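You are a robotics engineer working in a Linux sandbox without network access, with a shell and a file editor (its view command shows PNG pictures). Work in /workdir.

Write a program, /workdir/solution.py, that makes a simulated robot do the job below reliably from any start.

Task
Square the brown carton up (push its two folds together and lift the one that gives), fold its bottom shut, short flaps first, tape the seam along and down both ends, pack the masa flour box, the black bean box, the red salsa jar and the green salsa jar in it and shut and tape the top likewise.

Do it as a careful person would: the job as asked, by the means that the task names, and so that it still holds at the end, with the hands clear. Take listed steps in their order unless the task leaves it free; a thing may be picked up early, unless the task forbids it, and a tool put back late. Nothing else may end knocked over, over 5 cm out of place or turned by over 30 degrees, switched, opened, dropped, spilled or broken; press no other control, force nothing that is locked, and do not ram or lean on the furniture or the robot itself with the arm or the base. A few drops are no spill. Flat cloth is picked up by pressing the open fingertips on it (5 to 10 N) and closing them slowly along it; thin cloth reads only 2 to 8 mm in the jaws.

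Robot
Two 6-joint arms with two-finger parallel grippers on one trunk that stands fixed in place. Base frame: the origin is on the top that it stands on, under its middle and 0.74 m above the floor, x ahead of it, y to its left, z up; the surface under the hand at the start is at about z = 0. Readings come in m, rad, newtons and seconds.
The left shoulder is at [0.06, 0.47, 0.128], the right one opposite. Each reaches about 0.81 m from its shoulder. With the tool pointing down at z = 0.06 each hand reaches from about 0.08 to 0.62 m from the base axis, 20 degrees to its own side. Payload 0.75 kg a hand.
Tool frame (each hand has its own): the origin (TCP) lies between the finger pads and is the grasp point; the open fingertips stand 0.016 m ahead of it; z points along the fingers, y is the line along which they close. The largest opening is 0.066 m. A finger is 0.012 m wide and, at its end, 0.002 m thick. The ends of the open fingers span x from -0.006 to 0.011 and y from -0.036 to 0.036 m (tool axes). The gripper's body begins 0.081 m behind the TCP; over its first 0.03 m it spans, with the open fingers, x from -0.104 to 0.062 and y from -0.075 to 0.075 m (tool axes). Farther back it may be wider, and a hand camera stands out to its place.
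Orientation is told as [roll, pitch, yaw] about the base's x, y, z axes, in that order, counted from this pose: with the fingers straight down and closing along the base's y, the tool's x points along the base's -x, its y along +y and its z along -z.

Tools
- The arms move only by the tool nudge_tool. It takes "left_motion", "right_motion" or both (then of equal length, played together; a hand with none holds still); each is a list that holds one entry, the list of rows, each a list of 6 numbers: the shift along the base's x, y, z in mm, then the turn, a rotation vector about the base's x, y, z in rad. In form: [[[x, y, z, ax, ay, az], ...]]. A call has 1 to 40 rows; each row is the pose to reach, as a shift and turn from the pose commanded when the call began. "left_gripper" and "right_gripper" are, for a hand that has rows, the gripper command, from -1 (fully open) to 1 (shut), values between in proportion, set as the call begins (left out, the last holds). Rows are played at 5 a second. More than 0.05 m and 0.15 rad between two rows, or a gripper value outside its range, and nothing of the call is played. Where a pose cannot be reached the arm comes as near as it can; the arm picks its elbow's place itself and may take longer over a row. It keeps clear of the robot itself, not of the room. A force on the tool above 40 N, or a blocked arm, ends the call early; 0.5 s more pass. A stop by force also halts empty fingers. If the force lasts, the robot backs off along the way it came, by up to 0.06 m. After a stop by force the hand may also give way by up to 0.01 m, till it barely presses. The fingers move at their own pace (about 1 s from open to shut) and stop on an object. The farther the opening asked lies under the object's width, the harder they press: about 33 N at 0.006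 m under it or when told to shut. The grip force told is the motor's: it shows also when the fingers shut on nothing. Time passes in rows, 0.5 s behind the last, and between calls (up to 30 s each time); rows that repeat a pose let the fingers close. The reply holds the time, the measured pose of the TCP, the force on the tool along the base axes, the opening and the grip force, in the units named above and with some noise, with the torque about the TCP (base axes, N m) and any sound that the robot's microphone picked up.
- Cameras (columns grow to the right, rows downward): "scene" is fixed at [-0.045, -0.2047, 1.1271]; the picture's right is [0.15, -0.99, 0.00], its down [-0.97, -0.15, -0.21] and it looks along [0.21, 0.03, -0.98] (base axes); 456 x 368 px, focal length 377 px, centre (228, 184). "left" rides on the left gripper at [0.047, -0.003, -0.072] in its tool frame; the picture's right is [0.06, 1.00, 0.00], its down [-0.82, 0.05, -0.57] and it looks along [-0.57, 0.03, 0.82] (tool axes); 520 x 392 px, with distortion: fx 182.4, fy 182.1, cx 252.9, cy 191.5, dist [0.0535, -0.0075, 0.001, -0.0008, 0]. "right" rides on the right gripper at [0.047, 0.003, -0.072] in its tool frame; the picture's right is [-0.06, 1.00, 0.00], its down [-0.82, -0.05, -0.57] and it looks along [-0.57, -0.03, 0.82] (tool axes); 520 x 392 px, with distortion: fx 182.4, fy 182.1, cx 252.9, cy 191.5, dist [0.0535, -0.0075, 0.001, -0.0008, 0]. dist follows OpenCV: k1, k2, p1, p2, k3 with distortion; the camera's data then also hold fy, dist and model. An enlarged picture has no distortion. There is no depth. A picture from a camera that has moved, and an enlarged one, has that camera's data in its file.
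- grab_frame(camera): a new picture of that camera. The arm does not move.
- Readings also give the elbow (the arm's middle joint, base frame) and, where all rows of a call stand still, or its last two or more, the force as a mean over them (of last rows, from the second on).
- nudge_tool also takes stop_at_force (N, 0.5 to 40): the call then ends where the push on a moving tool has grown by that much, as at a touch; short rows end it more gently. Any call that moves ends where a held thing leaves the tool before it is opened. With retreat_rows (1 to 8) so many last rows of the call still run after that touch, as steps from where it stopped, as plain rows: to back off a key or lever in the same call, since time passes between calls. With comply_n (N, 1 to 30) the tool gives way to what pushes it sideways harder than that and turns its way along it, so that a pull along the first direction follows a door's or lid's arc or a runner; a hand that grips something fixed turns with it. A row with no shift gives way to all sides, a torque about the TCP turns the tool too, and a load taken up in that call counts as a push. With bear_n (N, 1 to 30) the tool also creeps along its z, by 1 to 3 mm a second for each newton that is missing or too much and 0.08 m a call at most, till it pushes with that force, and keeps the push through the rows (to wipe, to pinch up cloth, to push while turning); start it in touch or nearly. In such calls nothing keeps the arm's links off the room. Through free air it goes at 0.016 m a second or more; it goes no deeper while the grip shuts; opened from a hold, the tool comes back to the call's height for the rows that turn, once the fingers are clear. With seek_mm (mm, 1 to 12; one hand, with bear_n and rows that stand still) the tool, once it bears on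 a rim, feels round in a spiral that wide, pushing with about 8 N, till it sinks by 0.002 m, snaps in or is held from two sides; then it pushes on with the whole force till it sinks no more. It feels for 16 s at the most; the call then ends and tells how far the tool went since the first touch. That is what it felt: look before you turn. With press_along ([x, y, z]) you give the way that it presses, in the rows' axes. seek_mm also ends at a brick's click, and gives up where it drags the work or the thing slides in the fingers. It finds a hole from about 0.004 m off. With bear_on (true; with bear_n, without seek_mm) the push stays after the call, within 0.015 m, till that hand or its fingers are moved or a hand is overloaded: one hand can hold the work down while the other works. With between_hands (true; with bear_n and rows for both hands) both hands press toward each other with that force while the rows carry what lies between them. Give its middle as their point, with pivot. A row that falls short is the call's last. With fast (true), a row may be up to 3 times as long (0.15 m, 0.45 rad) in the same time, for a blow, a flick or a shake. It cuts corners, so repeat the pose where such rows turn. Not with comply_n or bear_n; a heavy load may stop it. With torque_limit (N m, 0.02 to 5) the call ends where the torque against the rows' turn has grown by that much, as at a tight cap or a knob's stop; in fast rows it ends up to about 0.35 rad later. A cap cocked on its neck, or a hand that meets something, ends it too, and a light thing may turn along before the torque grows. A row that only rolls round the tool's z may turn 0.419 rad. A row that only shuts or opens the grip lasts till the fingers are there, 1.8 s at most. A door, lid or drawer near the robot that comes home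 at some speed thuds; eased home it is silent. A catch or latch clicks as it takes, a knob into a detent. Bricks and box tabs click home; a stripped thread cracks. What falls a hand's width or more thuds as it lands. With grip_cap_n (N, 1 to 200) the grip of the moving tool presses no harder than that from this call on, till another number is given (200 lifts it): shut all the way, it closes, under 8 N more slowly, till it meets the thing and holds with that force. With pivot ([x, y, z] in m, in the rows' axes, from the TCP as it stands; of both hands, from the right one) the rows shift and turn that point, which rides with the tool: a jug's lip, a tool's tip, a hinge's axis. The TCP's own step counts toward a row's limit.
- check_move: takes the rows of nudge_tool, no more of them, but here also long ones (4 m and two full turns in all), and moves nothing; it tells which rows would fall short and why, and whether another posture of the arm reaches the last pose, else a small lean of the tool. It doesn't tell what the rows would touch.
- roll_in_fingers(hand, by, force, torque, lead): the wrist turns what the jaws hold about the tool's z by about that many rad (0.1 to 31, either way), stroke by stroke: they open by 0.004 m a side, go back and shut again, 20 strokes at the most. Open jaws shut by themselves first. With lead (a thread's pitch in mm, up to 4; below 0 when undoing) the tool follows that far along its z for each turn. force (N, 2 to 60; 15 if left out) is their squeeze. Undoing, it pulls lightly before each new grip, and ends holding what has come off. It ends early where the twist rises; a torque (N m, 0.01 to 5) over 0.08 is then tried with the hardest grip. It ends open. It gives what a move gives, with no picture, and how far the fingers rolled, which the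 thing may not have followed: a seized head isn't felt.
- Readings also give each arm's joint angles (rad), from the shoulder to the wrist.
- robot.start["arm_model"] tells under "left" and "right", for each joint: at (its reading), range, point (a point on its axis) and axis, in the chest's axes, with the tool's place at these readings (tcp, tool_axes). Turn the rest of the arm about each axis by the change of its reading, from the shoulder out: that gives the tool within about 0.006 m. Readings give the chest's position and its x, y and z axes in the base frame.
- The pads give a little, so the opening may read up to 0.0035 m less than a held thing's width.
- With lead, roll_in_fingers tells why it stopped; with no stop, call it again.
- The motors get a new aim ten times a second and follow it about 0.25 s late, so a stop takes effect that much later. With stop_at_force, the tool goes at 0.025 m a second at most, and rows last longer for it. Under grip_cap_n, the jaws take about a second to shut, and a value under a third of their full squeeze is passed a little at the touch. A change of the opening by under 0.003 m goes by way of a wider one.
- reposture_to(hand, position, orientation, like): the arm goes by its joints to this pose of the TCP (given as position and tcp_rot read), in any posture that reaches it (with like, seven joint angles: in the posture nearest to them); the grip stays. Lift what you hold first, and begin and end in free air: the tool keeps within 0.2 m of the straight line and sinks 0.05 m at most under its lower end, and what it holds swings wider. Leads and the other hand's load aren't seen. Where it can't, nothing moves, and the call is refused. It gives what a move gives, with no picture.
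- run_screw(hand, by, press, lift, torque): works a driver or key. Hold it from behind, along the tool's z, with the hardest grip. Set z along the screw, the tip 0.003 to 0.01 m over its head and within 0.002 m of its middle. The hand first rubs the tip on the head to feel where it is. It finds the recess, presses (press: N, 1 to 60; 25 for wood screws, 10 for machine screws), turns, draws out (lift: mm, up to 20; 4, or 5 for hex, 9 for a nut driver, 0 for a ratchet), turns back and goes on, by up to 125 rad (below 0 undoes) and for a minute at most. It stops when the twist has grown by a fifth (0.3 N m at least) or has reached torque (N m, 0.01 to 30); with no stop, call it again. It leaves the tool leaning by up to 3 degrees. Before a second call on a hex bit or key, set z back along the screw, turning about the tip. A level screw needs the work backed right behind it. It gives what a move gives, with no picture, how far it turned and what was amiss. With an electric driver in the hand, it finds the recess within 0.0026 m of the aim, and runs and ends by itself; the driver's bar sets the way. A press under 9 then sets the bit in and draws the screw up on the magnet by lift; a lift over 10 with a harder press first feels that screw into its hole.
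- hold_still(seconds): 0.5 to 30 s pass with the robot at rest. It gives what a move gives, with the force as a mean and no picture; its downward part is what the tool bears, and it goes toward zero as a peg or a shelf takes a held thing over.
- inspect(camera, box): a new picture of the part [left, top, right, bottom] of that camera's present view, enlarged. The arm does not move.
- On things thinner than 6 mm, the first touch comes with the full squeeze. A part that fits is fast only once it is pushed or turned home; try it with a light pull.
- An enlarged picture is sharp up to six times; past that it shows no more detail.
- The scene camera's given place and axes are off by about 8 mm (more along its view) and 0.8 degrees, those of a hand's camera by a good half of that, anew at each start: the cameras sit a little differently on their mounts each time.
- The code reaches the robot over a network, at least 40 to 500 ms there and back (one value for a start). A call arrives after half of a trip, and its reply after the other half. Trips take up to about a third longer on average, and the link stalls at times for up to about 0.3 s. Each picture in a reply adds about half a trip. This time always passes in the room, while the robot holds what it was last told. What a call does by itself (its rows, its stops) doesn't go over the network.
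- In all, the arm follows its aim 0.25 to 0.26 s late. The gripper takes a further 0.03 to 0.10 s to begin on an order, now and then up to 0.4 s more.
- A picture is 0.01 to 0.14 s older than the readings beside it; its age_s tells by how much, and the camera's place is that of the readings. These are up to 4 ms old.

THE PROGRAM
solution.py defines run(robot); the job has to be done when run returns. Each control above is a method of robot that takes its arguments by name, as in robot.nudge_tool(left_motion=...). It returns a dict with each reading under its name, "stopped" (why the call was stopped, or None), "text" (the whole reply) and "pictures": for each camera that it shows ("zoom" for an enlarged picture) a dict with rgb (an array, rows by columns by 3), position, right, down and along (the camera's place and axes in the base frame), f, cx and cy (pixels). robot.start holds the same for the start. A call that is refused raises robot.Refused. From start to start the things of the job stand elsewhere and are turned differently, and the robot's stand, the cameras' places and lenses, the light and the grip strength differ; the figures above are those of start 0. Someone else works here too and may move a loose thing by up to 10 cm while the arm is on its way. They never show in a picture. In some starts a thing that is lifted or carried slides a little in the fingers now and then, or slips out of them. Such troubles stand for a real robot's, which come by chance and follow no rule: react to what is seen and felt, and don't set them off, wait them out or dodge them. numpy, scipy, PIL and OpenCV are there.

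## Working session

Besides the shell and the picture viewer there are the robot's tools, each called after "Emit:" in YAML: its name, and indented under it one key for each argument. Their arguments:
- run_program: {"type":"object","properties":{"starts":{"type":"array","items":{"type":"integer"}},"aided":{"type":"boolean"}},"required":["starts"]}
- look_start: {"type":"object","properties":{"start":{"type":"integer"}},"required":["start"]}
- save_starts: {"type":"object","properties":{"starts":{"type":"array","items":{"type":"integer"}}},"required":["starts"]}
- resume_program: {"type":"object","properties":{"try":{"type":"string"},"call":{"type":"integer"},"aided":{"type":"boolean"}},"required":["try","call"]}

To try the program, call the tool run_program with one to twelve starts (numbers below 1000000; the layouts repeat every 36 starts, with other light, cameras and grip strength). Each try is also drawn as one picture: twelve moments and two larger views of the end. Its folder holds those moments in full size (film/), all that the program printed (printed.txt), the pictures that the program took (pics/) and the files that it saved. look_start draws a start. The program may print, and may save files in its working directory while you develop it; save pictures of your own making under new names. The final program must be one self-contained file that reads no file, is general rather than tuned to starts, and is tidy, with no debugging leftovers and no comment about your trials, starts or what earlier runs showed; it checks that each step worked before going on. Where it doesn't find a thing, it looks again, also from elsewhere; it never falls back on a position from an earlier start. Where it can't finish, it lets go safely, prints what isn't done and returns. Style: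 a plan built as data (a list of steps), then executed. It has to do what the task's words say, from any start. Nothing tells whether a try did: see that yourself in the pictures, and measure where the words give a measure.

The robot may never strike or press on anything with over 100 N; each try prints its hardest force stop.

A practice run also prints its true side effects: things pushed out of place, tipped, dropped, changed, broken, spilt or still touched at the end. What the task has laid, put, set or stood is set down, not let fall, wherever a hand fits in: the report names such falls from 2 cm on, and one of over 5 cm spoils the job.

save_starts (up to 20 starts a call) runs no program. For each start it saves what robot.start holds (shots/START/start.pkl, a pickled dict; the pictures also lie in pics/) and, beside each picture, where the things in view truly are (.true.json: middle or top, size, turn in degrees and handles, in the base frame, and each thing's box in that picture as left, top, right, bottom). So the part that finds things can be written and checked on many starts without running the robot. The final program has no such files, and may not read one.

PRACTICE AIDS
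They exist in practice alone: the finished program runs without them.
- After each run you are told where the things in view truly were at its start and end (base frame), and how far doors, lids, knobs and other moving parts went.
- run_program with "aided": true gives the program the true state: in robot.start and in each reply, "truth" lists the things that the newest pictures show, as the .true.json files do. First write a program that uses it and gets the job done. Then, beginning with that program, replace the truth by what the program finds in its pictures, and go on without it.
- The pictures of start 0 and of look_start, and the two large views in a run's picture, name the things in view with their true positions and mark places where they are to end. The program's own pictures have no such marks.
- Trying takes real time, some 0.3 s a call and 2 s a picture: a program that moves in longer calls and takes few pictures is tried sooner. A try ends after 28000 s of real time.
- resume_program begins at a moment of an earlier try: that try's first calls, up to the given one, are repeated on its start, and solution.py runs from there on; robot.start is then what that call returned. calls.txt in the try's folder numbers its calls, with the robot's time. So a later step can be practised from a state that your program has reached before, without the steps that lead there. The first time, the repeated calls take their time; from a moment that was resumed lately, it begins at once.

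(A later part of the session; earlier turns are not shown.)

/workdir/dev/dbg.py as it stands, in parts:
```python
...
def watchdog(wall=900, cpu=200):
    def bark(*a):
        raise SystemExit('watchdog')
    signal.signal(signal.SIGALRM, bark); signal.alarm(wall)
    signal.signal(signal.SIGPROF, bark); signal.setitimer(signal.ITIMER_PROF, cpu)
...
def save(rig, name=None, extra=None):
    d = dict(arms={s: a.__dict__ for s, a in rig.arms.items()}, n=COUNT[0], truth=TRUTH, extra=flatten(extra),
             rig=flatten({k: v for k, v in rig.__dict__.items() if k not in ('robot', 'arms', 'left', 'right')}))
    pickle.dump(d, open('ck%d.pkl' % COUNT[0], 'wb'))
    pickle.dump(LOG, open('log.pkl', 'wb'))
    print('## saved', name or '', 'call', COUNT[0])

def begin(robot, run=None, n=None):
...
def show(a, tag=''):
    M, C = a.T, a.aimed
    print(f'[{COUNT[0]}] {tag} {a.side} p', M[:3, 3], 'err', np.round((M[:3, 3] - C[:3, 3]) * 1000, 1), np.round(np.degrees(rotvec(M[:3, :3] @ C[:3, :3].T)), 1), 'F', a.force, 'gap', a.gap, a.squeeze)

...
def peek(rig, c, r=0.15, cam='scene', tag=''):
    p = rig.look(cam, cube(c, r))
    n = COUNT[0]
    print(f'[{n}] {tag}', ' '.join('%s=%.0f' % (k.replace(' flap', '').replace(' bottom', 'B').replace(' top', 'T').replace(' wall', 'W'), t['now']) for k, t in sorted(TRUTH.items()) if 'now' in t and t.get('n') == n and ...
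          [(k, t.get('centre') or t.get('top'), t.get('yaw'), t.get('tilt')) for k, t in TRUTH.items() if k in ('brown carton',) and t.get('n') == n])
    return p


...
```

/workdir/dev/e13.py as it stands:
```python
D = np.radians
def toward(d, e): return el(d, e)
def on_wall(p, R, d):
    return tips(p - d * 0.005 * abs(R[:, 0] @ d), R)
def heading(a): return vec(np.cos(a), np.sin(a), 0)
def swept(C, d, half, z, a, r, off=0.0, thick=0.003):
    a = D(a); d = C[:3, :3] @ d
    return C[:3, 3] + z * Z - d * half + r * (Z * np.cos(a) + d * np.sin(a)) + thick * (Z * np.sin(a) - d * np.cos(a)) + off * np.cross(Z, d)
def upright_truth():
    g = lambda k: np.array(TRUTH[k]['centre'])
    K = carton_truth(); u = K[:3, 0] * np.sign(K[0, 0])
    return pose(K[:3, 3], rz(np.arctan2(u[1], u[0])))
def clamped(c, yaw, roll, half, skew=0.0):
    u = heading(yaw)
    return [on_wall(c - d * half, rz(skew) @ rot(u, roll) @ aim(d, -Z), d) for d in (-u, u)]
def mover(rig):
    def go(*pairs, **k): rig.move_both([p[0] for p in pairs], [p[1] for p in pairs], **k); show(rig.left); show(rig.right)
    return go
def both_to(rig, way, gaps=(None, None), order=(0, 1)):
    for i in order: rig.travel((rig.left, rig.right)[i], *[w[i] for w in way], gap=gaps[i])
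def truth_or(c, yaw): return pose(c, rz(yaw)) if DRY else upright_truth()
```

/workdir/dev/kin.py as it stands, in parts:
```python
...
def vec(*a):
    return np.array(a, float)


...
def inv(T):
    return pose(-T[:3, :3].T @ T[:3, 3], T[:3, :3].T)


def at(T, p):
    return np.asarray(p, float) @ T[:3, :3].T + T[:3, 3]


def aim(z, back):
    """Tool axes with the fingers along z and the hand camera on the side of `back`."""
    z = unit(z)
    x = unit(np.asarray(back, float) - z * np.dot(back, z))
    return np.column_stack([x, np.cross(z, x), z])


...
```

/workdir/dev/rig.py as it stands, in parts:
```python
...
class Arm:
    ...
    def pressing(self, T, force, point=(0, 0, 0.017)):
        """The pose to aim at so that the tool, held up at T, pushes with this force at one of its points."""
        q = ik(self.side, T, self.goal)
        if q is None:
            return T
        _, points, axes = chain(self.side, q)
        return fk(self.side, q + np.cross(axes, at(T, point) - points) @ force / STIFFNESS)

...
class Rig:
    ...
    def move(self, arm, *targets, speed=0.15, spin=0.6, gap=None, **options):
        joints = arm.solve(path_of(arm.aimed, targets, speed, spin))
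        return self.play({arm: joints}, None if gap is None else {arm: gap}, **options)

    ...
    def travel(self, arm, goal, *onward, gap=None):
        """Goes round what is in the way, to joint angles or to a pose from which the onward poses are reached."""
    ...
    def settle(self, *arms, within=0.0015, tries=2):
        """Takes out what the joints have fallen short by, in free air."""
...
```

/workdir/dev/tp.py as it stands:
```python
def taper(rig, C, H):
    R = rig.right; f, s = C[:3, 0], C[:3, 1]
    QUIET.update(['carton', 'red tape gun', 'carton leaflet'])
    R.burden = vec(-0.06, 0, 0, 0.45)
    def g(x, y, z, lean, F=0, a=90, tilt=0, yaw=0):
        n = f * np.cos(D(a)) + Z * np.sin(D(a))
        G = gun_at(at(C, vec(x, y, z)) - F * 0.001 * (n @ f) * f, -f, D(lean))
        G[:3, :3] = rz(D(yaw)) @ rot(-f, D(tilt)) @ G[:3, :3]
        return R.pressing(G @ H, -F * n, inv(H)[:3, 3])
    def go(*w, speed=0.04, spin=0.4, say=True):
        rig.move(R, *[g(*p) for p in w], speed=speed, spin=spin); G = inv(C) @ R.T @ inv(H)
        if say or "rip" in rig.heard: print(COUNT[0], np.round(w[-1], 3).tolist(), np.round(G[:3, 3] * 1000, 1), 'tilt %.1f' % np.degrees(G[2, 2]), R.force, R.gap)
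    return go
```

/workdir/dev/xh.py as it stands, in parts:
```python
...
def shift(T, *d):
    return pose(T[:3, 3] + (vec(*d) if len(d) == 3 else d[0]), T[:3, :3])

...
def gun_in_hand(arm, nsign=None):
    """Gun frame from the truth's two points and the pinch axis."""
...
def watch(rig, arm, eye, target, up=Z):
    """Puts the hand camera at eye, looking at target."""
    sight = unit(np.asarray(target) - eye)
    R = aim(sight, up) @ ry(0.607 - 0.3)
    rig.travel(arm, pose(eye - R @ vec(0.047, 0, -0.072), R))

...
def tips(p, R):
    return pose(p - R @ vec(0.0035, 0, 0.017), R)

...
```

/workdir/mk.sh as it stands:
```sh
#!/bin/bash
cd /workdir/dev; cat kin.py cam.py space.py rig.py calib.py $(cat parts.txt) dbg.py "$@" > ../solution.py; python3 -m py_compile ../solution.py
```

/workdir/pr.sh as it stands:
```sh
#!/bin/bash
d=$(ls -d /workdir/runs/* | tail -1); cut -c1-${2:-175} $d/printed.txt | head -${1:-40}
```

Emit:
resume_program:
  try: "038_start0"
  call: 226
  aided: true

```text
start 0: the program ran to its end; ended at 591 s after 89 calls; force stops 0; side effects: kit gun is still touched; picture: runs/048_start0/film.png
truly, at the start (base frame, m): masa flour box middle [0.235, 0.176, 0.038], turned 149.0 degrees; brown carton inside top [0.012, -0.191, 0.079], turned -89.0 degrees; black bean box middle [0.312, -0.132, 0.033], turned 86.0 degrees; red salsa jar middle [0.41, 0.084, 0.036], turned 130.0 degrees; green salsa jar middle [0.223, -0.033, 0.036], turned 179.0 degrees; red tape gun middle [0.328, -0.435, 0.029], turned -87.0 degrees; brown carton back top flap middle [0.147, -0.339, 0.011], turned to 0.0 degrees (shut 90.0, open 0.0); brown carton back wall middle [0.058, -0.34, 0.011], turned to 178.0 degrees (shut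 90.0, open 0.0); brown carton front top flap middle [0.145, -0.189, 0.002], turned to 0.0 degrees (shut 90.0, open 0.0); brown carton left top flap middle [0.141, -0.159, 0.008], turned to 0.0 degrees (shut 90.0, open 0.0); brown carton back bottom flap middle [-0.031, -0.341, 0.011], turned to 0.0 degrees (shut 90.0, open 0.0); carton leaflet middle [0.603, -0.216, 0.133], turned -76.0 degrees; brown carton left wall middle [0.056, -0.16, 0.008], turned to 2.0 degrees (shut 90.0, open 0.0)
truly, at the end (base frame, m): brown carton middle [0.222, 0.081, 0.127], turned -164.0 degrees; masa flour box middle [0.387, 0.669, 0.038], turned 178.0 degrees; brown carton inside top [0.243, 0.008, 0.171], turned -164.0 degrees; black bean box middle [0.423, 0.371, 0.033], turned -179.0 degrees; red salsa jar middle [0.423, 0.58, 0.036], turned -166.0 degrees; green salsa jar middle [0.437, 0.475, 0.036], turned -109.0 degrees; red tape gun middle [0.229, -0.159, 0.385], turned 113.0 degrees; brown carton front bottom flap middle [0.233, 0.045, 0.177], turned to 90.0 degrees (shut 90.0, open 0.0); brown carton right bottom flap middle [0.178, -0.012, 0.173], turned to 89.7 degrees (shut 90.0, open 0.0); brown carton front top flap middle [0.222, 0.081, 0.038], turned to 0.6 degrees (shut 90.0, open 0.0); brown carton left bottom flap middle [0.309, 0.027, 0.173], turned to 89.7 degrees (shut 90.0, open 0.0); brown carton right wall middle [0.141, -0.023, 0.127], turned to 89.9 degrees (shut 90.0, open 0.0); brown carton back bottom flap middle [0.254, -0.03, 0.177], turned to 89.8 degrees (shut 90.0, open 0.0); brown carton left wall middle [0.346, 0.038, 0.127], turned to 89.9 degrees (shut 90.0, open 0.0); brown carton right top flap middle [0.141, -0.023, 0.042], turned to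 0.1 degrees (shut 90.0, open 0.0); brown carton back wall middle [0.265, -0.066, 0.127], turned to 90.1 degrees (shut 90.0, open 0.0)
truly, parts that move: brown carton back top flap turns from 90 (shut) to 0 (open) degrees: 0 at the start, 0 to 0.6 on the way, 0.6 at the end; brown carton back wall turns from 90 (shut) to 0 (open) degrees: 178 at the start, 90.1 to 178 on the way, 90.1 at the end; brown carton front top flap turns from 90 (shut) to 0 (open) degrees: 0 at the start, 0 to 1 on the way, 0.6 at the end; brown carton left top flap turns from 90 (shut) to 0 (open) degrees: 0 at the start, 0 to 0.2 on the way, 0.2 at the end; brown carton back bottom flap turns from 90 (shut) to 0 (open) degrees: 0 at the start, 0 to 90 on the way, 89.8 at the end; brown carton left wall turns from 90 (shut) to 0 (open) degrees: 2 at the start, 2 to 89.9 on the way, 89.9 at the end; brown carton front bottom flap turns from 90 (shut) to 0 (open) degrees: 89.7 at the start, 89.5 to 90 on the way, 90 at the end; brown carton left bottom flap turns from 90 (shut) to 0 (open) degrees: 89.7 at the start, 89.7 to 89.7 on the way, 89.7 at the end
-- -3 1 6
   !! 248 ['heard: rip']
248 [0.009, -0.0, 0.068, 0.0, 6.0, 90.0, -3.0] [ 9.  -2.1 68.7] tilt -2.8 [2.8 2.1 6.9] 0.0218
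-- -3 -1 6
   !! 250 ['heard: rip']
250 [-0.009, -0.019, 0.068, 0.0, 6.0, 90.0, -3.0] [ -8.6 -19.2  68.6] tilt -2.9 [1.2 1.4 6.4] 0.0218
-- 0 1 6
   !! 272 ['heard: rip']
272 [-0.026, -0.0, 0.068, 0.0, 6.0, 90.0, 0.0] [-25.7  -1.7  68.7] tilt 0.3 [-0.9 -0.5  4.9] 0.0218
-- 0 -1 6
   !! 274 ['heard: rip']
274 [-0.044, -0.019, 0.068, 0.0, 6.0, 90.0, 0.0] [-43.2 -19.2  68.7] tilt 0.1 [1.2 0.8 6.7] 0.0218
-- 6 1 6
   !! 292 ['heard: rip']
292 [-0.061, 0.006, 0.068, 0.0, 6.0, 90.0, 6.0] [-59.6   5.5  69. ] tilt 6.0 [-0.1  0.7  6.7] 0.0218
-- 6 -1 6
   !! 294 ['heard: rip']
294 [-0.079, -0.019, 0.068, 0.0, 6.0, 90.0, 6.0] [-77.5 -18.8  69.1] tilt 5.9 [1.  1.5 6.3] 0.0218
-- 0 1 2
   !! 312 ['heard: rip']
312 [-0.096, 0.006, 0.068, 0.0, 2.0, 90.0, 0.0] [-96.7   5.4  68.6] tilt 0.1 [0.1 0.6 1.4] 0.0218
   !! 314 ['heard: snap']
314 [-0.114, -0.15, 0.12, 0.0] [-112.9 -150.5  121.7] tilt 0.1 [ 5.   3.6 -2. ] 0.0218
[315]  backB=90 backW=90 frontB=90 leftB=90 leftW=90 rightB=90 rightW=90 [('brown carton', [0.222, 0.081, 0.127], -164.0, 90)]
```

```bash
cd /workdir
cd dev; cat > e26.py <<'EOF'
def run(robot):
    watchdog(800)
    rig, (C, H) = begin(robot, 37, 207)
    L, R = rig.left, rig.right; f, s = C[:3, 0], C[:3, 1]; spot = C[:3, 3]
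    go = taper(rig, C, H)
    rig.boxes['carton'] = (C, vec(0.108, 0.078, 0.055))
    rig.move(L, shift(L.aimed, -0.010 * Z), speed=0.05); show(L)
    y = -0.013
    go((0.14, y, 0.07, -5), (0.135, y, -0.015, -15), speed=0.1); rig.settle(R)
    for z in np.arange(-0.015, 0.047, 0.006):
        go((0.12, y, z, -15, 3, 0), say=False)
    go((0.124, y, 0.058, -10), (0.12, y, 0.075, -5), (0.098, y, 0.075, -5))
    for x in (0.098, 0.08, 0.06, 0.04, 0.022):
        go((x, y, 0.066, -5, 5), say=False)
    peek(rig, spot + 0.05 * Z, 0.17)
    save(rig, extra=(C, H))
    rig.move(L, shift(L.aimed, 0.03 * Z), speed=0.05)
    rig.move(L, shift(L.aimed, 0.03 * Z + 0.01 * s), shift(L.aimed, 0.07 * Z + 0.18 * s)); peek(rig, spot + 0.05 * Z, 0.17)
    go((-0.098, y, 0.067, 30, 5))
    peek(rig, spot + 0.05 * Z, 0.17)
    save(rig, extra=(C, H))
    way = [tips(at(C, vec(0.05, 0, 0.054 + h)), aim(-Z, -f)) for h in (0.04, 0.01, -0.02)]
    rig.travel(L, *way); rig.move(L, *way[1:], speed=0.05); show(L)
    go((-0.1, y, 0.075, 35), (-0.126, y, 0.072, 50), (-0.127, y, 0.045, 55))
    for z in np.arange(0.045, -0.016, -0.006):
        go((-0.12, y, z, 55, 3, 180), say=False)
    peek(rig, spot + 0.05 * Z, 0.2)
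    go((-0.135, y, -0.015, 55)); go((-0.145, y, -0.015, 30)); go((-0.16, y, -0.015, 15));  go((-0.16, y - 0.1, 0.05, 15))
    rig.move(L, way[0])
    rig.boxes['carton'] = (C, vec(0.125, 0.095, 0.07))
    watch(rig, L, at(C, vec(0.26, 0.16, 0.10)), at(C, vec(0.1, 0, 0.03))); peek(rig, at(C, vec(0.09, 0, 0.03)), 0.08, 'left')
    peek(rig, spot + 0.05 * Z, 0.13)
    save(rig, extra=(C, H))
EOF
../mk.sh xh.py e13.py e19.py tp.py e26.py; ../dry.py
```

```text
 
dry run OK, calls 255
```

Emit:
resume_program:
  try: "037_start0"
  call: 207
  aided: true

```text
start 0: the program ran to its end; ended at 513 s after 50 calls; force stops 0; side effects: kit gun is still touched; picture: runs/049_start0/film.png
truly, at the start (base frame, m): masa flour box middle [0.235, 0.176, 0.038], turned 149.0 degrees; brown carton inside top [0.012, -0.191, 0.079], turned -89.0 degrees; black bean box middle [0.312, -0.132, 0.033], turned 86.0 degrees; red salsa jar middle [0.41, 0.084, 0.036], turned 130.0 degrees; green salsa jar middle [0.223, -0.033, 0.036], turned 179.0 degrees; red tape gun middle [0.328, -0.435, 0.029], turned -87.0 degrees; brown carton back top flap middle [0.147, -0.339, 0.011], turned to 0.0 degrees (shut 90.0, open 0.0); brown carton back wall middle [0.058, -0.34, 0.011], turned to 178.0 degrees (shut 90.0, open 0.0); brown carton front top flap middle [0.145, -0.189, 0.002], turned to 0.0 degrees (shut 90.0, open 0.0); brown carton left top flap middle [0.141, -0.159, 0.008], turned to 0.0 degrees (shut 90.0, open 0.0); brown carton back bottom flap middle [-0.031, -0.341, 0.011], turned to 0.0 degrees (shut 90.0, open 0.0); carton leaflet middle [0.603, -0.216, 0.133], turned -76.0 degrees; brown carton left wall middle [0.056, -0.16, 0.008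], turned to 2.0 degrees (shut 90.0, open 0.0)
truly, at the end (base frame, m): brown carton middle [0.22, 0.076, 0.127], turned -164.0 degrees; brown carton inside top [0.242, 0.002, 0.171], turned -164.0 degrees; black bean box middle [0.423, 0.371, 0.033], turned -179.0 degrees; red salsa jar middle [0.423, 0.58, 0.036], turned -166.0 degrees; green salsa jar middle [0.437, 0.475, 0.036], turned -109.0 degrees; red tape gun middle [0.136, -0.153, 0.329], turned 12.0 degrees; brown carton left bottom flap middle [0.308, 0.021, 0.175], turned to 87.2 degrees (shut 90.0, open 0.0); brown carton front bottom flap middle [0.229, 0.047, 0.201], turned to 52.0 degrees (shut 90.0, open 0.0); brown carton right bottom flap middle [0.176, -0.018, 0.175], turned to 87.1 degrees (shut 90.0, open 0.0); brown carton back bottom flap middle [0.255, -0.043, 0.201], turned to 51.4 degrees (shut 90.0, open 0.0); brown carton right wall middle [0.139, -0.028, 0.127], turned to 89.8 degrees (shut 90.0, open 0.0); brown carton back wall middle [0.263, -0.072, 0.127], turned to 90.2 degrees (shut 90.0, open 0.0); brown carton back top flap middle [0.263, -0.072, 0.038], turned to 0.6 degrees (shut 90.0, open 0.0); brown carton right top flap middle [0.139, -0.028, 0.042], turned to 0.1 degrees (shut 90.0, open 0.0); carton leaflet middle [0.603, -0.216, 0.133], turned -76.0 degrees
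truly, parts that move: brown carton back top flap turns from 90 (shut) to 0 (open) degrees: 0 at the start, 0 to 0.7 on the way, 0.6 at the end; brown carton back wall turns from 90 (shut) to 0 (open) degrees: 178 at the start, 90 to 178 on the way, 90.2 at the end; brown carton front top flap turns from 90 (shut) to 0 (open) degrees: 0 at the start, 0 to 1.4 on the way, 1.4 at the end; brown carton left top flap turns from 90 (shut) to 0 (open) degrees: 0 at the start, 0 to 0.2 on the way, 0.2 at the end; brown carton back bottom flap turns from 90 (shut) to 0 (open) degrees: 0 at the start, 0 to 90.3 on the way, 51.4 at the end; brown carton left wall turns from 90 (shut) to 0 (open) degrees: 2 at the start, 2 to 90 on the way, 89.8 at the end; brown carton right bottom flap turns from 90 (shut) to 0 (open) degrees: 89.4 at the start, 87.1 to 90 on the way, 87.1 at the end; brown carton front bottom flap turns from 90 (shut) to 0 (open) degrees: 85.3 at the start, 52 to 90.3 on the way, 52 at the end
[208]  left p [ 0.1863 -0.0159  0.1952] err [-0.2 -0.1 24.8] [-2.9 -0.7 -0.1] F [ 1.4 -6.4 16.8] gap 0.0649 0.1
209 [0.135, -0.013, -0.015, -15.0] [133.6 -13.2 -19.4] tilt 0.3 [ 0.3  0.9 -0.2] 0.0218
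223 [0.098, -0.013, 0.075, -5.0] [ 98.7 -14.   78. ] tilt 0.2 [14.7 11.8  1.2] 0.0218
[229]  backB=90 backW=90 frontB=90 leftB=90 leftW=90 rightB=90 rightW=90 [('brown carton', [0.223, 0.077, 0.126], -164.0, 90)]
## saved  call 229
[232]  backB=88 backW=90 frontB=86 leftB=90 leftW=90 rightB=90 rightW=90 [('brown carton', [0.223, 0.077, 0.126], -164.0, 90)]
233 [-0.098, -0.013, 0.067, 30.0, 5.0] [-96.  -14.9  69.6] tilt -0.1 [4.6 5.8 2.8] 0.0218
[234]  backB=85 backW=90 frontB=78 leftB=89 leftW=90 rightB=89 rightW=90 [('brown carton', [0.22, 0.078, 0.128], -164.0, 90)]
## saved  call 234
[236]  left p [0.2965 0.0165 0.1952] err [ 0.7 -0.3 17.7] [-1.8 -0.9  0.4] F [ 5.1 -8.3 12.1] gap 0.0651 0.0
237 [-0.127, -0.013, 0.045, 55.0] [-129.   -12.    47.8] tilt -0.5 [1.8 0.3 1.3] 0.0218
[249]  backB=86 backW=90 frontB=90 leftB=90 rightB=90 rightW=90 [('brown carton', [0.22, 0.077, 0.126], -164.0, 90)]
250 [-0.135, -0.013, -0.015, 55.0] [-135.6  -12.6  -12.5] tilt -0.3 [ 2.1  8.6 -5.4] 0.0221
251 [-0.145, -0.013, -0.015, 30.0] [-145.5  -12.4  -11.7] tilt -0.6 [-3.8 -7.9 -5.4] 0.0221
252 [-0.16, -0.013, -0.015, 15.0] [-164.5  -10.8  -11. ] tilt -0.6 [-4.3 -5.8 -4.9] 0.0221
253 [-0.16, -0.113, 0.05, 15.0] [-161.1 -113.1   52. ] tilt -0.0 [-2.2  0.7 -9.9] 0.0221
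[256]  backB=51 backW=90 frontB=52 leftB=87 leftW=90 rightB=87 rightW=90 [('brown carton', [0.22, 0.076, 0.127], -164.0, 90)]
[257]  backB=51 backW=90 frontB=52 leftB=87 rightB=87 rightW=90 [('brown carton', [0.22, 0.076, 0.127], -164.0, 90)]
## saved  call 257
```

```bash
cd /workdir; ./pr.sh 16; ./mont.py last zoom 3 520 -6:
```

```text
[208]  left p [ 0.1863 -0.0159  0.1952] err [-0.2 -0.1 24.8] [-2.9 -0.7 -0.1] F [ 1.4 -6.4 16.8] gap 0.0649 0.1
209 [0.135, -0.013, -0.015, -15.0] [133.6 -13.2 -19.4] tilt 0.3 [ 0.3  0.9 -0.2] 0.0218
223 [0.098, -0.013, 0.075, -5.0] [ 98.7 -14.   78. ] tilt 0.2 [14.7 11.8  1.2] 0.0218
[229]  backB=90 backW=90 frontB=90 leftB=90 leftW=90 rightB=90 rightW=90 [('brown carton', [0.223, 0.077, 0.126], -164.0, 90)]
## saved  call 229
[232]  backB=88 backW=90 frontB=86 leftB=90 leftW=90 rightB=90 rightW=90 [('brown carton', [0.223, 0.077, 0.126], -164.0, 90)]
233 [-0.098, -0.013, 0.067, 30.0, 5.0] [-96.  -14.9  69.6] tilt -0.1 [4.6 5.8 2.8] 0.0218
[234]  backB=85 backW=90 frontB=78 leftB=89 leftW=90 rightB=89 rightW=90 [('brown carton', [0.22, 0.078, 0.128], -164.0, 90)]
## saved  call 234
[236]  left p [0.2965 0.0165 0.1952] err [ 0.7 -0.3 17.7] [-1.8 -0.9  0.4] F [ 5.1 -8.3 12.1] gap 0.0651 0.0
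237 [-0.127, -0.013, 0.045, 55.0] [-129.   -12.    47.8] tilt -0.5 [1.8 0.3 1.3] 0.0218
[249]  backB=86 backW=90 frontB=90 leftB=90 rightB=90 rightW=90 [('brown carton', [0.22, 0.077, 0.126], -164.0, 90)]
250 [-0.135, -0.013, -0.015, 55.0] [-135.6  -12.6  -12.5] tilt -0.3 [ 2.1  8.6 -5.4] 0.0221
251 [-0.145, -0.013, -0.015, 30.0] [-145.5  -12.4  -11.7] tilt -0.6 [-3.8 -7.9 -5.4] 0.0221
252 [-0.16, -0.013, -0.015, 15.0] [-164.5  -10.8  -11. ] tilt -0.6 [-4.3 -5.8 -4.9] 0.0221
253 [-0.16, -0.113, 0.05, 15.0] [-161.1 -113.1   52. ] tilt -0.0 [-2.2  0.7 -9.9] 0.0221
/workdir/runs/049_start0 6
```

View /workdir/tmp/m.png

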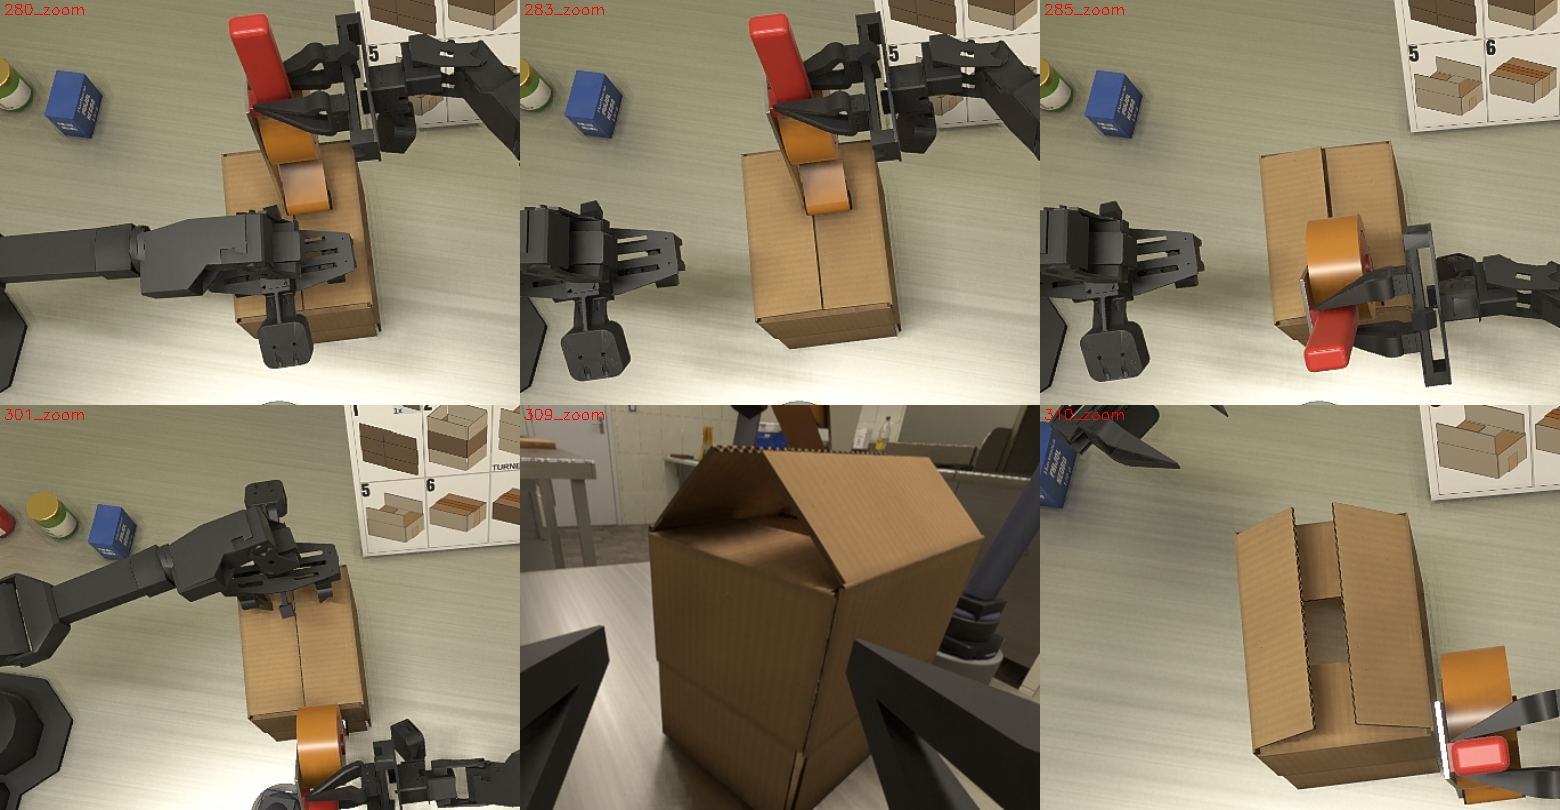

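```bash
cd /workdir/dev; cat >> tp.py <<'EOF'
def where(rig, C, H):
    G = inv(C) @ rig.right.T @ inv(H); return np.round(G[:3, 3] * 1000, 1)
EOF
cat > e27.py <<'EOF'
def run(robot):
    watchdog(800)
    rig, (C, H) = begin(robot, 49, 229)
    L, R = rig.left, rig.right; f, s = C[:3, 0], C[:3, 1]; spot = C[:3, 3]
    go = taper(rig, C, H); z = 0.066
    go((0.022, -0.013, 0.085, -5))
    for x, ys in ((0.096, np.arange(0.021, -0.03, -0.003)), (0.079, np.arange(-0.033, 0.02, 0.003)), (0.061, np.arange(0.021, -0.03, -0.003)), (0.044, np.arange(-0.033, 0.02, 0.003))):
        out = []
        for y in ys:
            go((x, y, z + 0.014, -5), (x, y, z + 0.008, -5), (x, y, z, -5, 5), say=False); out.append(tuple(where(rig, C, H)[1:].tolist()))
            hit = 'rip' in rig.heard
            if hit: peek(rig, at(C, vec(x, 0, 0.06)), 0.05); gun_in_hand(R)
            go((x, y, z + 0.014, -5), say=False, speed=0.1)
            if hit: break
        print(x, out)
    save(rig, extra=(C, H))
EOF
../mk.sh xh.py e13.py e19.py tp.py e27.py; ../dry.py
```

```text
 
dry run OK, calls 370
```

Emit:
resume_program:
  try: "049_start0"
  call: 229
  aided: true

```text
start 0: the program ran to its end; ended at 620 s after 97 calls; force stops 0; side effects: kit carton back bottom is still touched; kit carton front bottom is still touched; kit gun is still touched; picture: runs/050_start0/film.png
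truly, at the start (base frame, m): masa flour box middle [0.235, 0.176, 0.038], turned 149.0 degrees; brown carton inside top [0.012, -0.191, 0.079], turned -89.0 degrees; black bean box middle [0.312, -0.132, 0.033], turned 86.0 degrees; red salsa jar middle [0.41, 0.084, 0.036], turned 130.0 degrees; green salsa jar middle [0.223, -0.033, 0.036], turned 179.0 degrees; red tape gun middle [0.328, -0.435, 0.029], turned -87.0 degrees; brown carton back top flap middle [0.147, -0.339, 0.011], turned to 0.0 degrees (shut 90.0, open 0.0); brown carton back wall middle [0.058, -0.34, 0.011], turned to 178.0 degrees (shut 90.0, open 0.0); brown carton front top flap middle [0.145, -0.189, 0.002], turned to 0.0 degrees (shut 90.0, open 0.0); brown carton left top flap middle [0.141, -0.159, 0.008], turned to 0.0 degrees (shut 90.0, open 0.0); brown carton back bottom flap middle [-0.031, -0.341, 0.011], turned to 0.0 degrees (shut 90.0, open 0.0); carton leaflet middle [0.603, -0.216, 0.133], turned -76.0 degrees; brown carton left wall middle [0.056, -0.16, 0.008], turned to 2.0 degrees (shut 90.0, open 0.0)
truly, at the end (base frame, m): brown carton middle [0.223, 0.077, 0.126], turned -164.0 degrees; masa flour box middle [0.387, 0.669, 0.038], turned 178.0 degrees; brown carton inside top [0.244, 0.003, 0.171], turned -164.0 degrees; black bean box middle [0.423, 0.371, 0.033], turned -179.0 degrees; red salsa jar middle [0.423, 0.58, 0.036], turned -166.0 degrees; green salsa jar middle [0.437, 0.475, 0.036], turned -109.0 degrees; brown carton right bottom flap middle [0.178, -0.016, 0.173], turned to 90.0 degrees (shut 90.0, open 0.0); red tape gun middle [0.337, 0.06, 0.34], turned 122.0 degrees; brown carton back bottom flap middle [0.255, -0.034, 0.18], turned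 to 85.4 degrees (shut 90.0, open 0.0); brown carton front bottom flap middle [0.233, 0.04, 0.177], turned to 90.3 degrees (shut 90.0, open 0.0); brown carton right wall middle [0.142, -0.027, 0.126], turned to 89.9 degrees (shut 90.0, open 0.0); brown carton back wall middle [0.266, -0.07, 0.126], turned to 90.1 degrees (shut 90.0, open 0.0); brown carton left bottom flap middle [0.31, 0.023, 0.173], turned to 90.0 degrees (shut 90.0, open 0.0); brown carton right top flap middle [0.142, -0.027, 0.041], turned to 0.0 degrees (shut 90.0, open 0.0); brown carton left wall middle [0.347, 0.034, 0.126], turned to 89.9 degrees (shut 90.0, open 0.0); brown carton back top flap middle [0.266, -0.07, 0.038], turned to 0.1 degrees (shut 90.0, open 0.0)
truly, parts that move: brown carton back top flap turns from 90 (shut) to 0 (open) degrees: 0 at the start, 0 to 0.7 on the way, 0.1 at the end; brown carton back wall turns from 90 (shut) to 0 (open) degrees: 178 at the start, 90 to 178 on the way, 90.1 at the end; brown carton front top flap turns from 90 (shut) to 0 (open) degrees: 0 at the start, 0 to 0 on the way, 0 at the end; brown carton left top flap turns from 90 (shut) to 0 (open) degrees: 0 at the start, 0 to 0 on the way, 0 at the end; brown carton back bottom flap turns from 90 (shut) to 0 (open) degrees: 0 at the start, 0 to 90.3 on the way, 85.4 at the end; brown carton left wall turns from 90 (shut) to 0 (open) degrees: 2 at the start, 2 to 89.9 on the way, 89.9 at the end; brown carton right bottom flap turns from 90 (shut) to 0 (open) degrees: 89.4 at the start, 89.4 to 90 on the way, 90 at the end; brown carton front bottom flap turns from 90 (shut) to 0 (open) degrees: 85.3 at the start, 85.3 to 90.3 on the way, 90.3 at the end
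230 [0.022, -0.013, 0.085, -5.0] [ 22.6 -15.1  86.8] tilt 0.2 [ 2.8  2.3 -7.1] 0.0218
   !! 235 ['heard: rip']
235 [0.096, 0.015, 0.066, -5.0, 5.0] [95.6 15.1 65.7] tilt -0.2 [2.7 3.1 5.9] 0.0218
[236]  backB=90 backW=90 frontB=90 leftB=90 leftW=90 rightB=90 rightW=90 [('brown carton', [0.223, 0.077, 0.126], -164.0, 90)]
  gun: roller [0.331  0.0457 0.1916] grip at [-0.1767  0.0374 -0.0057] alpha 88.0 pitch -0.8 gap 0.0218
0.096 [(21.1, 65.9), (18.5, 66.0), (15.1, 65.7)]
   !! 254 ['heard: rip']
254 [0.079, -0.009, 0.066, -5.0, 5.0] [79.3 -9.2 66.5] tilt 0.1 [2.5 1.5 4.5] 0.0218
[255]  backB=89 backW=90 frontB=90 leftB=90 leftW=90 rightB=90 rightW=90 [('brown carton', [0.223, 0.077, 0.126], -164.0, 90)]
  gun: roller [0.3213 0.0167 0.1924] grip at [-0.1768  0.0385 -0.0058] alpha 88.2 pitch -1.1 gap 0.0218
0.079 [(-35.0, 65.9), (-31.2, 66.4), (-28.0, 66.2), (-23.9, 66.0), (-22.1, 65.9), (-19.5, 65.5), (-16.2, 65.6), (-12.4, 65.7), (-9.2, 66.5)]
0.061 [(23.1, 65.8), (16.8, 66.6), (14.6, 67.3), (12.6, 67.1), (9.6, 67.1), (6.0, 67.5), (2.1, 67.9), (0.2, 67.9), (-3.3, 67.4), (-5.7, 67.8), (-9.0, 68.0), (-12.4, 67.7), (-14.5, 67.6), (-18.8, 67.4), (-21.1, 67.3), (-24.7, 67.1), (-27.6, 66.6)]
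0.044 [(-31.9, 66.4), (-30.4, 66.2), (-27.1, 66.2), (-24.9, 66.4), (-21.3, 66.1), (-17.5, 66.3), (-14.7, 66.2), (-10.7, 65.7), (-7.9, 65.9), (-6.1, 66.0), (-1.9, 65.9), (0.1, 66.3), (3.9, 65.8), (6.8, 66.0), (10.1, 66.2), (12.2, 66.1), (16.4, 66.0), (19.6, 65.8)]
## saved  call 326
```

```bash
cd /workdir; ./mont.py last zoom 2 600 -4:
```

```text
/workdir/runs/050_start0 3
```

View /workdir/tmp/m.png

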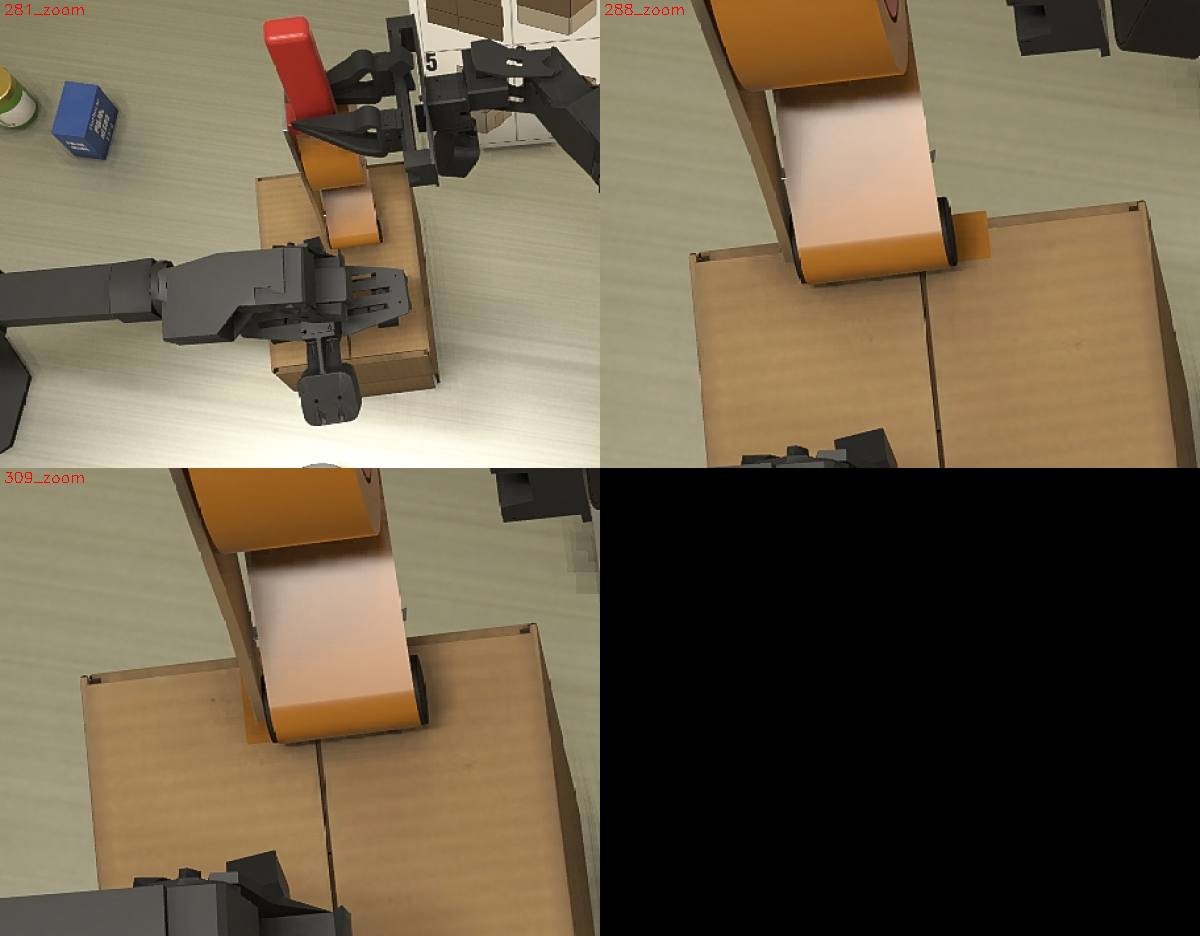

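```bash
cd /workdir; python3 -c "
import cv2
a=cv2.imread('runs/050_start0/film.png'); print(a.shape)
h=a.shape[0]
cv2.imwrite('tmp/m.png', a[int(h*0.55):])"
```

```text
(1000, 1280, 3)
```

View /workdir/tmp/m.png

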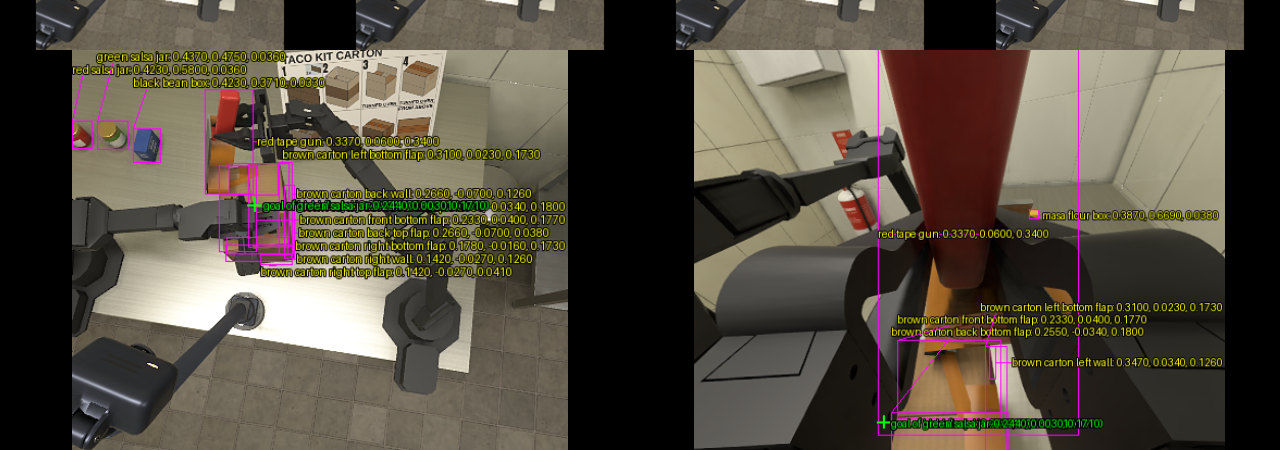

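```bash
cd /workdir/dev; python3 - <<'EOF'
s=open('e26.py').read()
s=s.replace("rig.move(L, shift(L.aimed, -0.010 * Z), speed=0.05); show(L)\n    y = -0.013","T = shift(L.aimed, 0.015 * Z); rig.move(L, L.pressing(T, -17 * Z), speed=0.05); show(L); peek(rig, spot + 0.05 * Z, 0.17)\n    y = 0.002")
s=s.replace("go((x, y, 0.066, -5, 5), say=False)","go((x, y, 0.066, -5, 6))")
s=s.replace("for h in (0.04, 0.01, -0.02)]","for h in (0.05, 0.01, -0.001)]; way[-1] = L.pressing(way[-1], -14 * Z)")
s=s.replace("rig.move(L, shift(L.aimed, 0.03 * Z), speed=0.05)","rig.move(L, shift(T, 0.008 * Z), speed=0.05)")
open('e26.py','w').write(s)
EOF
../mk.sh xh.py e13.py e19.py tp.py e26.py; ../dry.py
```

```text
 
dry run OK, calls 256
```

Emit:
resume_program:
  try: "037_start0"
  call: 207
  aided: true

```text
start 0: the program ran to its end; ended at 515 s after 51 calls; force stops 0; side effects: kit gun is still touched; picture: runs/051_start0/film.png
truly, at the start (base frame, m): masa flour box middle [0.235, 0.176, 0.038], turned 149.0 degrees; brown carton inside top [0.012, -0.191, 0.079], turned -89.0 degrees; black bean box middle [0.312, -0.132, 0.033], turned 86.0 degrees; red salsa jar middle [0.41, 0.084, 0.036], turned 130.0 degrees; green salsa jar middle [0.223, -0.033, 0.036], turned 179.0 degrees; red tape gun middle [0.328, -0.435, 0.029], turned -87.0 degrees; brown carton back top flap middle [0.147, -0.339, 0.011], turned to 0.0 degrees (shut 90.0, open 0.0); brown carton back wall middle [0.058, -0.34, 0.011], turned to 178.0 degrees (shut 90.0, open 0.0); brown carton front top flap middle [0.145, -0.189, 0.002], turned to 0.0 degrees (shut 90.0, open 0.0); brown carton left top flap middle [0.141, -0.159, 0.008], turned to 0.0 degrees (shut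 90.0, open 0.0); brown carton back bottom flap middle [-0.031, -0.341, 0.011], turned to 0.0 degrees (shut 90.0, open 0.0); carton leaflet middle [0.603, -0.216, 0.133], turned -76.0 degrees; brown carton left wall middle [0.056, -0.16, 0.008], turned to 2.0 degrees (shut 90.0, open 0.0)
truly, at the end (base frame, m): brown carton middle [0.223, 0.075, 0.127], turned -164.0 degrees; brown carton inside top [0.245, 0.002, 0.171], turned -164.0 degrees; black bean box middle [0.423, 0.371, 0.033], turned -179.0 degrees; red salsa jar middle [0.423, 0.58, 0.036], turned -166.0 degrees; green salsa jar middle [0.437, 0.475, 0.036], turned -109.0 degrees; red tape gun middle [0.133, -0.138, 0.329], turned 15.0 degrees; brown carton left wall middle [0.348, 0.032, 0.127], turned to 89.9 degrees (shut 90.0, open 0.0); brown carton left bottom flap middle [0.311, 0.021, 0.173], turned to 90.0 degrees (shut 90.0, open 0.0); brown carton front bottom flap middle [0.234, 0.039, 0.177], turned to 90.1 degrees (shut 90.0, open 0.0); brown carton right bottom flap middle [0.179, -0.018, 0.173], turned to 90.0 degrees (shut 90.0, open 0.0); brown carton back bottom flap middle [0.256, -0.035, 0.177], turned to 90.3 degrees (shut 90.0, open 0.0); brown carton right wall middle [0.143, -0.029, 0.127], turned to 89.9 degrees (shut 90.0, open 0.0); brown carton back wall middle [0.267, -0.072, 0.127], turned to 90.1 degrees (shut 90.0, open 0.0); brown carton back top flap middle [0.267, -0.071, 0.038], turned to 1.1 degrees (shut 90.0, open 0.0); brown carton right top flap middle [0.143, -0.028, 0.042], turned to 0.1 degrees (shut 90.0, open 0.0); carton leaflet middle [0.603, -0.216, 0.133], turned -76.0 degrees
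truly, parts that move: brown carton back top flap turns from 90 (shut) to 0 (open) degrees: 0 at the start, 0 to 1.7 on the way, 1.1 at the end; brown carton back wall turns from 90 (shut) to 0 (open) degrees: 178 at the start, 90 to 178 on the way, 90.1 at the end; brown carton front top flap turns from 90 (shut) to 0 (open) degrees: 0 at the start, 0 to 1 on the way, 1 at the end; brown carton left top flap turns from 90 (shut) to 0 (open) degrees: 0 at the start, 0 to 0.2 on the way, 0.2 at the end; brown carton back bottom flap turns from 90 (shut) to 0 (open) degrees: 0 at the start, 0 to 90.3 on the way, 90.3 at the end; brown carton left wall turns from 90 (shut) to 0 (open) degrees: 2 at the start, 2 to 90 on the way, 89.9 at the end; brown carton right bottom flap turns from 90 (shut) to 0 (open) degrees: 89.4 at the start, 89.4 to 90 on the way, 90 at the end; brown carton front bottom flap turns from 90 (shut) to 0 (open) degrees: 85.3 at the start, 85.3 to 90.3 on the way, 90.1 at the end
.2   1.8 -19.2] tilt 0.4 [ 2.5  2.2 -0.2] 0.0218
224 [0.098, 0.002, 0.075, -5.0] [98.7  1.3 77.5] tilt 0.1 [14.8 11.5  0.6] 0.0218
   !! 225 ['heard: rip']
225 [0.098, 0.002, 0.066, -5.0, 6.0] [101.5   1.4  65.9] tilt 0.2 [3.2 1.3 5.3] 0.0218
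226 [0.08, 0.002, 0.066, -5.0, 6.0] [82.4 -0.5 66. ] tilt 0.3 [11.9  9.6  2.6] 0.0218
227 [0.06, 0.002, 0.066, -5.0, 6.0] [62.6  0.  66. ] tilt 0.3 [10.6  9.4  2.2] 0.0218
   !! 228 ['heard: rip']
228 [0.04, 0.002, 0.066, -5.0, 6.0] [42.7 -0.1 66.3] tilt 0.1 [10.3  9.1  1.6] 0.0218
229 [0.022, 0.002, 0.066, -5.0, 6.0] [24.6 -0.1 66. ] tilt 0.2 [9.8 8.9 1.9] 0.0218
[230]  backB=90 backW=90 frontB=90 leftB=90 rightB=90 rightW=90 [('brown carton', [0.223, 0.076, 0.126], -164.0, 90)]
## saved  call 230
[233]  backB=90 backW=90 frontB=90 leftB=90 rightB=90 rightW=90 [('brown carton', [0.223, 0.076, 0.127], -164.0, 90)]
   !! 234 ['heard: rip, rip, rip']
234 [-0.098, 0.002, 0.067, 30.0, 5.0] [-98.1  -0.5  62.8] tilt 0.6 [ 4.   7.7 -0.4] 0.0218
[235]  backB=90 backW=90 frontB=90 leftB=90 leftW=90 rightB=90 rightW=90 [('brown carton', [0.223, 0.076, 0.127], -164.0, 90)]
## saved  call 235
[237]  left p [0.2972 0.016  0.1939] err [ 2.  -1.9 16.5] [-2.  -1.   0.2] F [-1.3  4.  12. ] gap 0.0656 0.0
238 [-0.127, 0.002, 0.045, 55.0] [-126.8    1.7   46.3] tilt -0.1 [1.6 0.2 0.7] 0.0218
   !! 242 ['heard: snap, rip']
242 [-0.12, 0.002, 0.027, 55.0, 3.0, 180.0] [-117.7    3.1   28.3] tilt -0.5 [-3.1 -1.1  1.1] 0.0219
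   !! 243 ['heard: rip']
243 [-0.12, 0.002, 0.021, 55.0, 3.0, 180.0] [-116.9    2.3   22.3] tilt -0.4 [-2.5  0.1  0.8] 0.0218
   !! 245 ['heard: rip']
245 [-0.12, 0.002, 0.009, 55.0, 3.0, 180.0] [-116.3    1.1   10.6] tilt -0.4 [-1.7 -0.8  1.3] 0.022
[250]  backB=90 backT=2 backW=90 frontB=90 leftB=90 rightB=90 rightW=90 [('brown carton', [0.224, 0.075, 0.126], -164.0, 90)]
251 [-0.135, 0.002, -0.015, 55.0] [-135.2    2.   -13.8] tilt -0.0 [ 2.1  9.3 -6.2] 0.022
252 [-0.145, 0.002, -0.015, 30.0] [-146.6    2.2  -12.4] tilt -0.4 [-1.6 -2.  -9.1] 0.022
253 [-0.16, 0.002, -0.015, 15.0] [-161.4    1.5  -14.9] tilt 0.0 [-3.1 -6.8 -6.5] 0.022
   !! 254 ['heard: snap']
254 [-0.16, -0.098, 0.05, 15.0] [-159.2  -98.5   51.1] tilt -0.1 [ -1.2   1.7 -10.2] 0.022
[257]  backB=90 backW=90 frontB=90 leftB=90 leftW=90 rightB=90 rightW=90 [('brown carton', [0.223, 0.075, 0.127], -164.0, 90)]
[258]  backB=90 backW=90 frontB=90 leftB=90 leftW=90 rightB=90 rightW=90 [('brown carton', [0.223, 0.075, 0.127], -164.0, 90)]
## saved  call 258
```

```bash
cd /workdir; ./pr.sh 12; ./mont.py last zoom 3 520 -6:
```

```text
[208]  left p [ 0.1863 -0.0162  0.1932] err [ 1.4 -1.9 20.4] [-2.6 -1.   0. ] F [-1.4  7.6 13. ] gap 0.0647 0.0
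[209]  backB=90 backW=90 frontB=90 leftB=90 leftW=90 rightB=90 rightW=90 [('brown carton', [0.223, 0.076, 0.126], -164.0, 90)]
210 [0.135, 0.002, -0.015, -15.0] [132.2   1.8 -19.2] tilt 0.4 [ 2.5  2.2 -0.2] 0.0218
224 [0.098, 0.002, 0.075, -5.0] [98.7  1.3 77.5] tilt 0.1 [14.8 11.5  0.6] 0.0218
   !! 225 ['heard: rip']
225 [0.098, 0.002, 0.066, -5.0, 6.0] [101.5   1.4  65.9] tilt 0.2 [3.2 1.3 5.3] 0.0218
226 [0.08, 0.002, 0.066, -5.0, 6.0] [82.4 -0.5 66. ] tilt 0.3 [11.9  9.6  2.6] 0.0218
227 [0.06, 0.002, 0.066, -5.0, 6.0] [62.6  0.  66. ] tilt 0.3 [10.6  9.4  2.2] 0.0218
   !! 228 ['heard: rip']
228 [0.04, 0.002, 0.066, -5.0, 6.0] [42.7 -0.1 66.3] tilt 0.1 [10.3  9.1  1.6] 0.0218
229 [0.022, 0.002, 0.066, -5.0, 6.0] [24.6 -0.1 66. ] tilt 0.2 [9.8 8.9 1.9] 0.0218
[230]  backB=90 backW=90 frontB=90 leftB=90 rightB=90 rightW=90 [('brown carton', [0.223, 0.076, 0.126], -164.0, 90)]
/workdir/runs/051_start0 6
```

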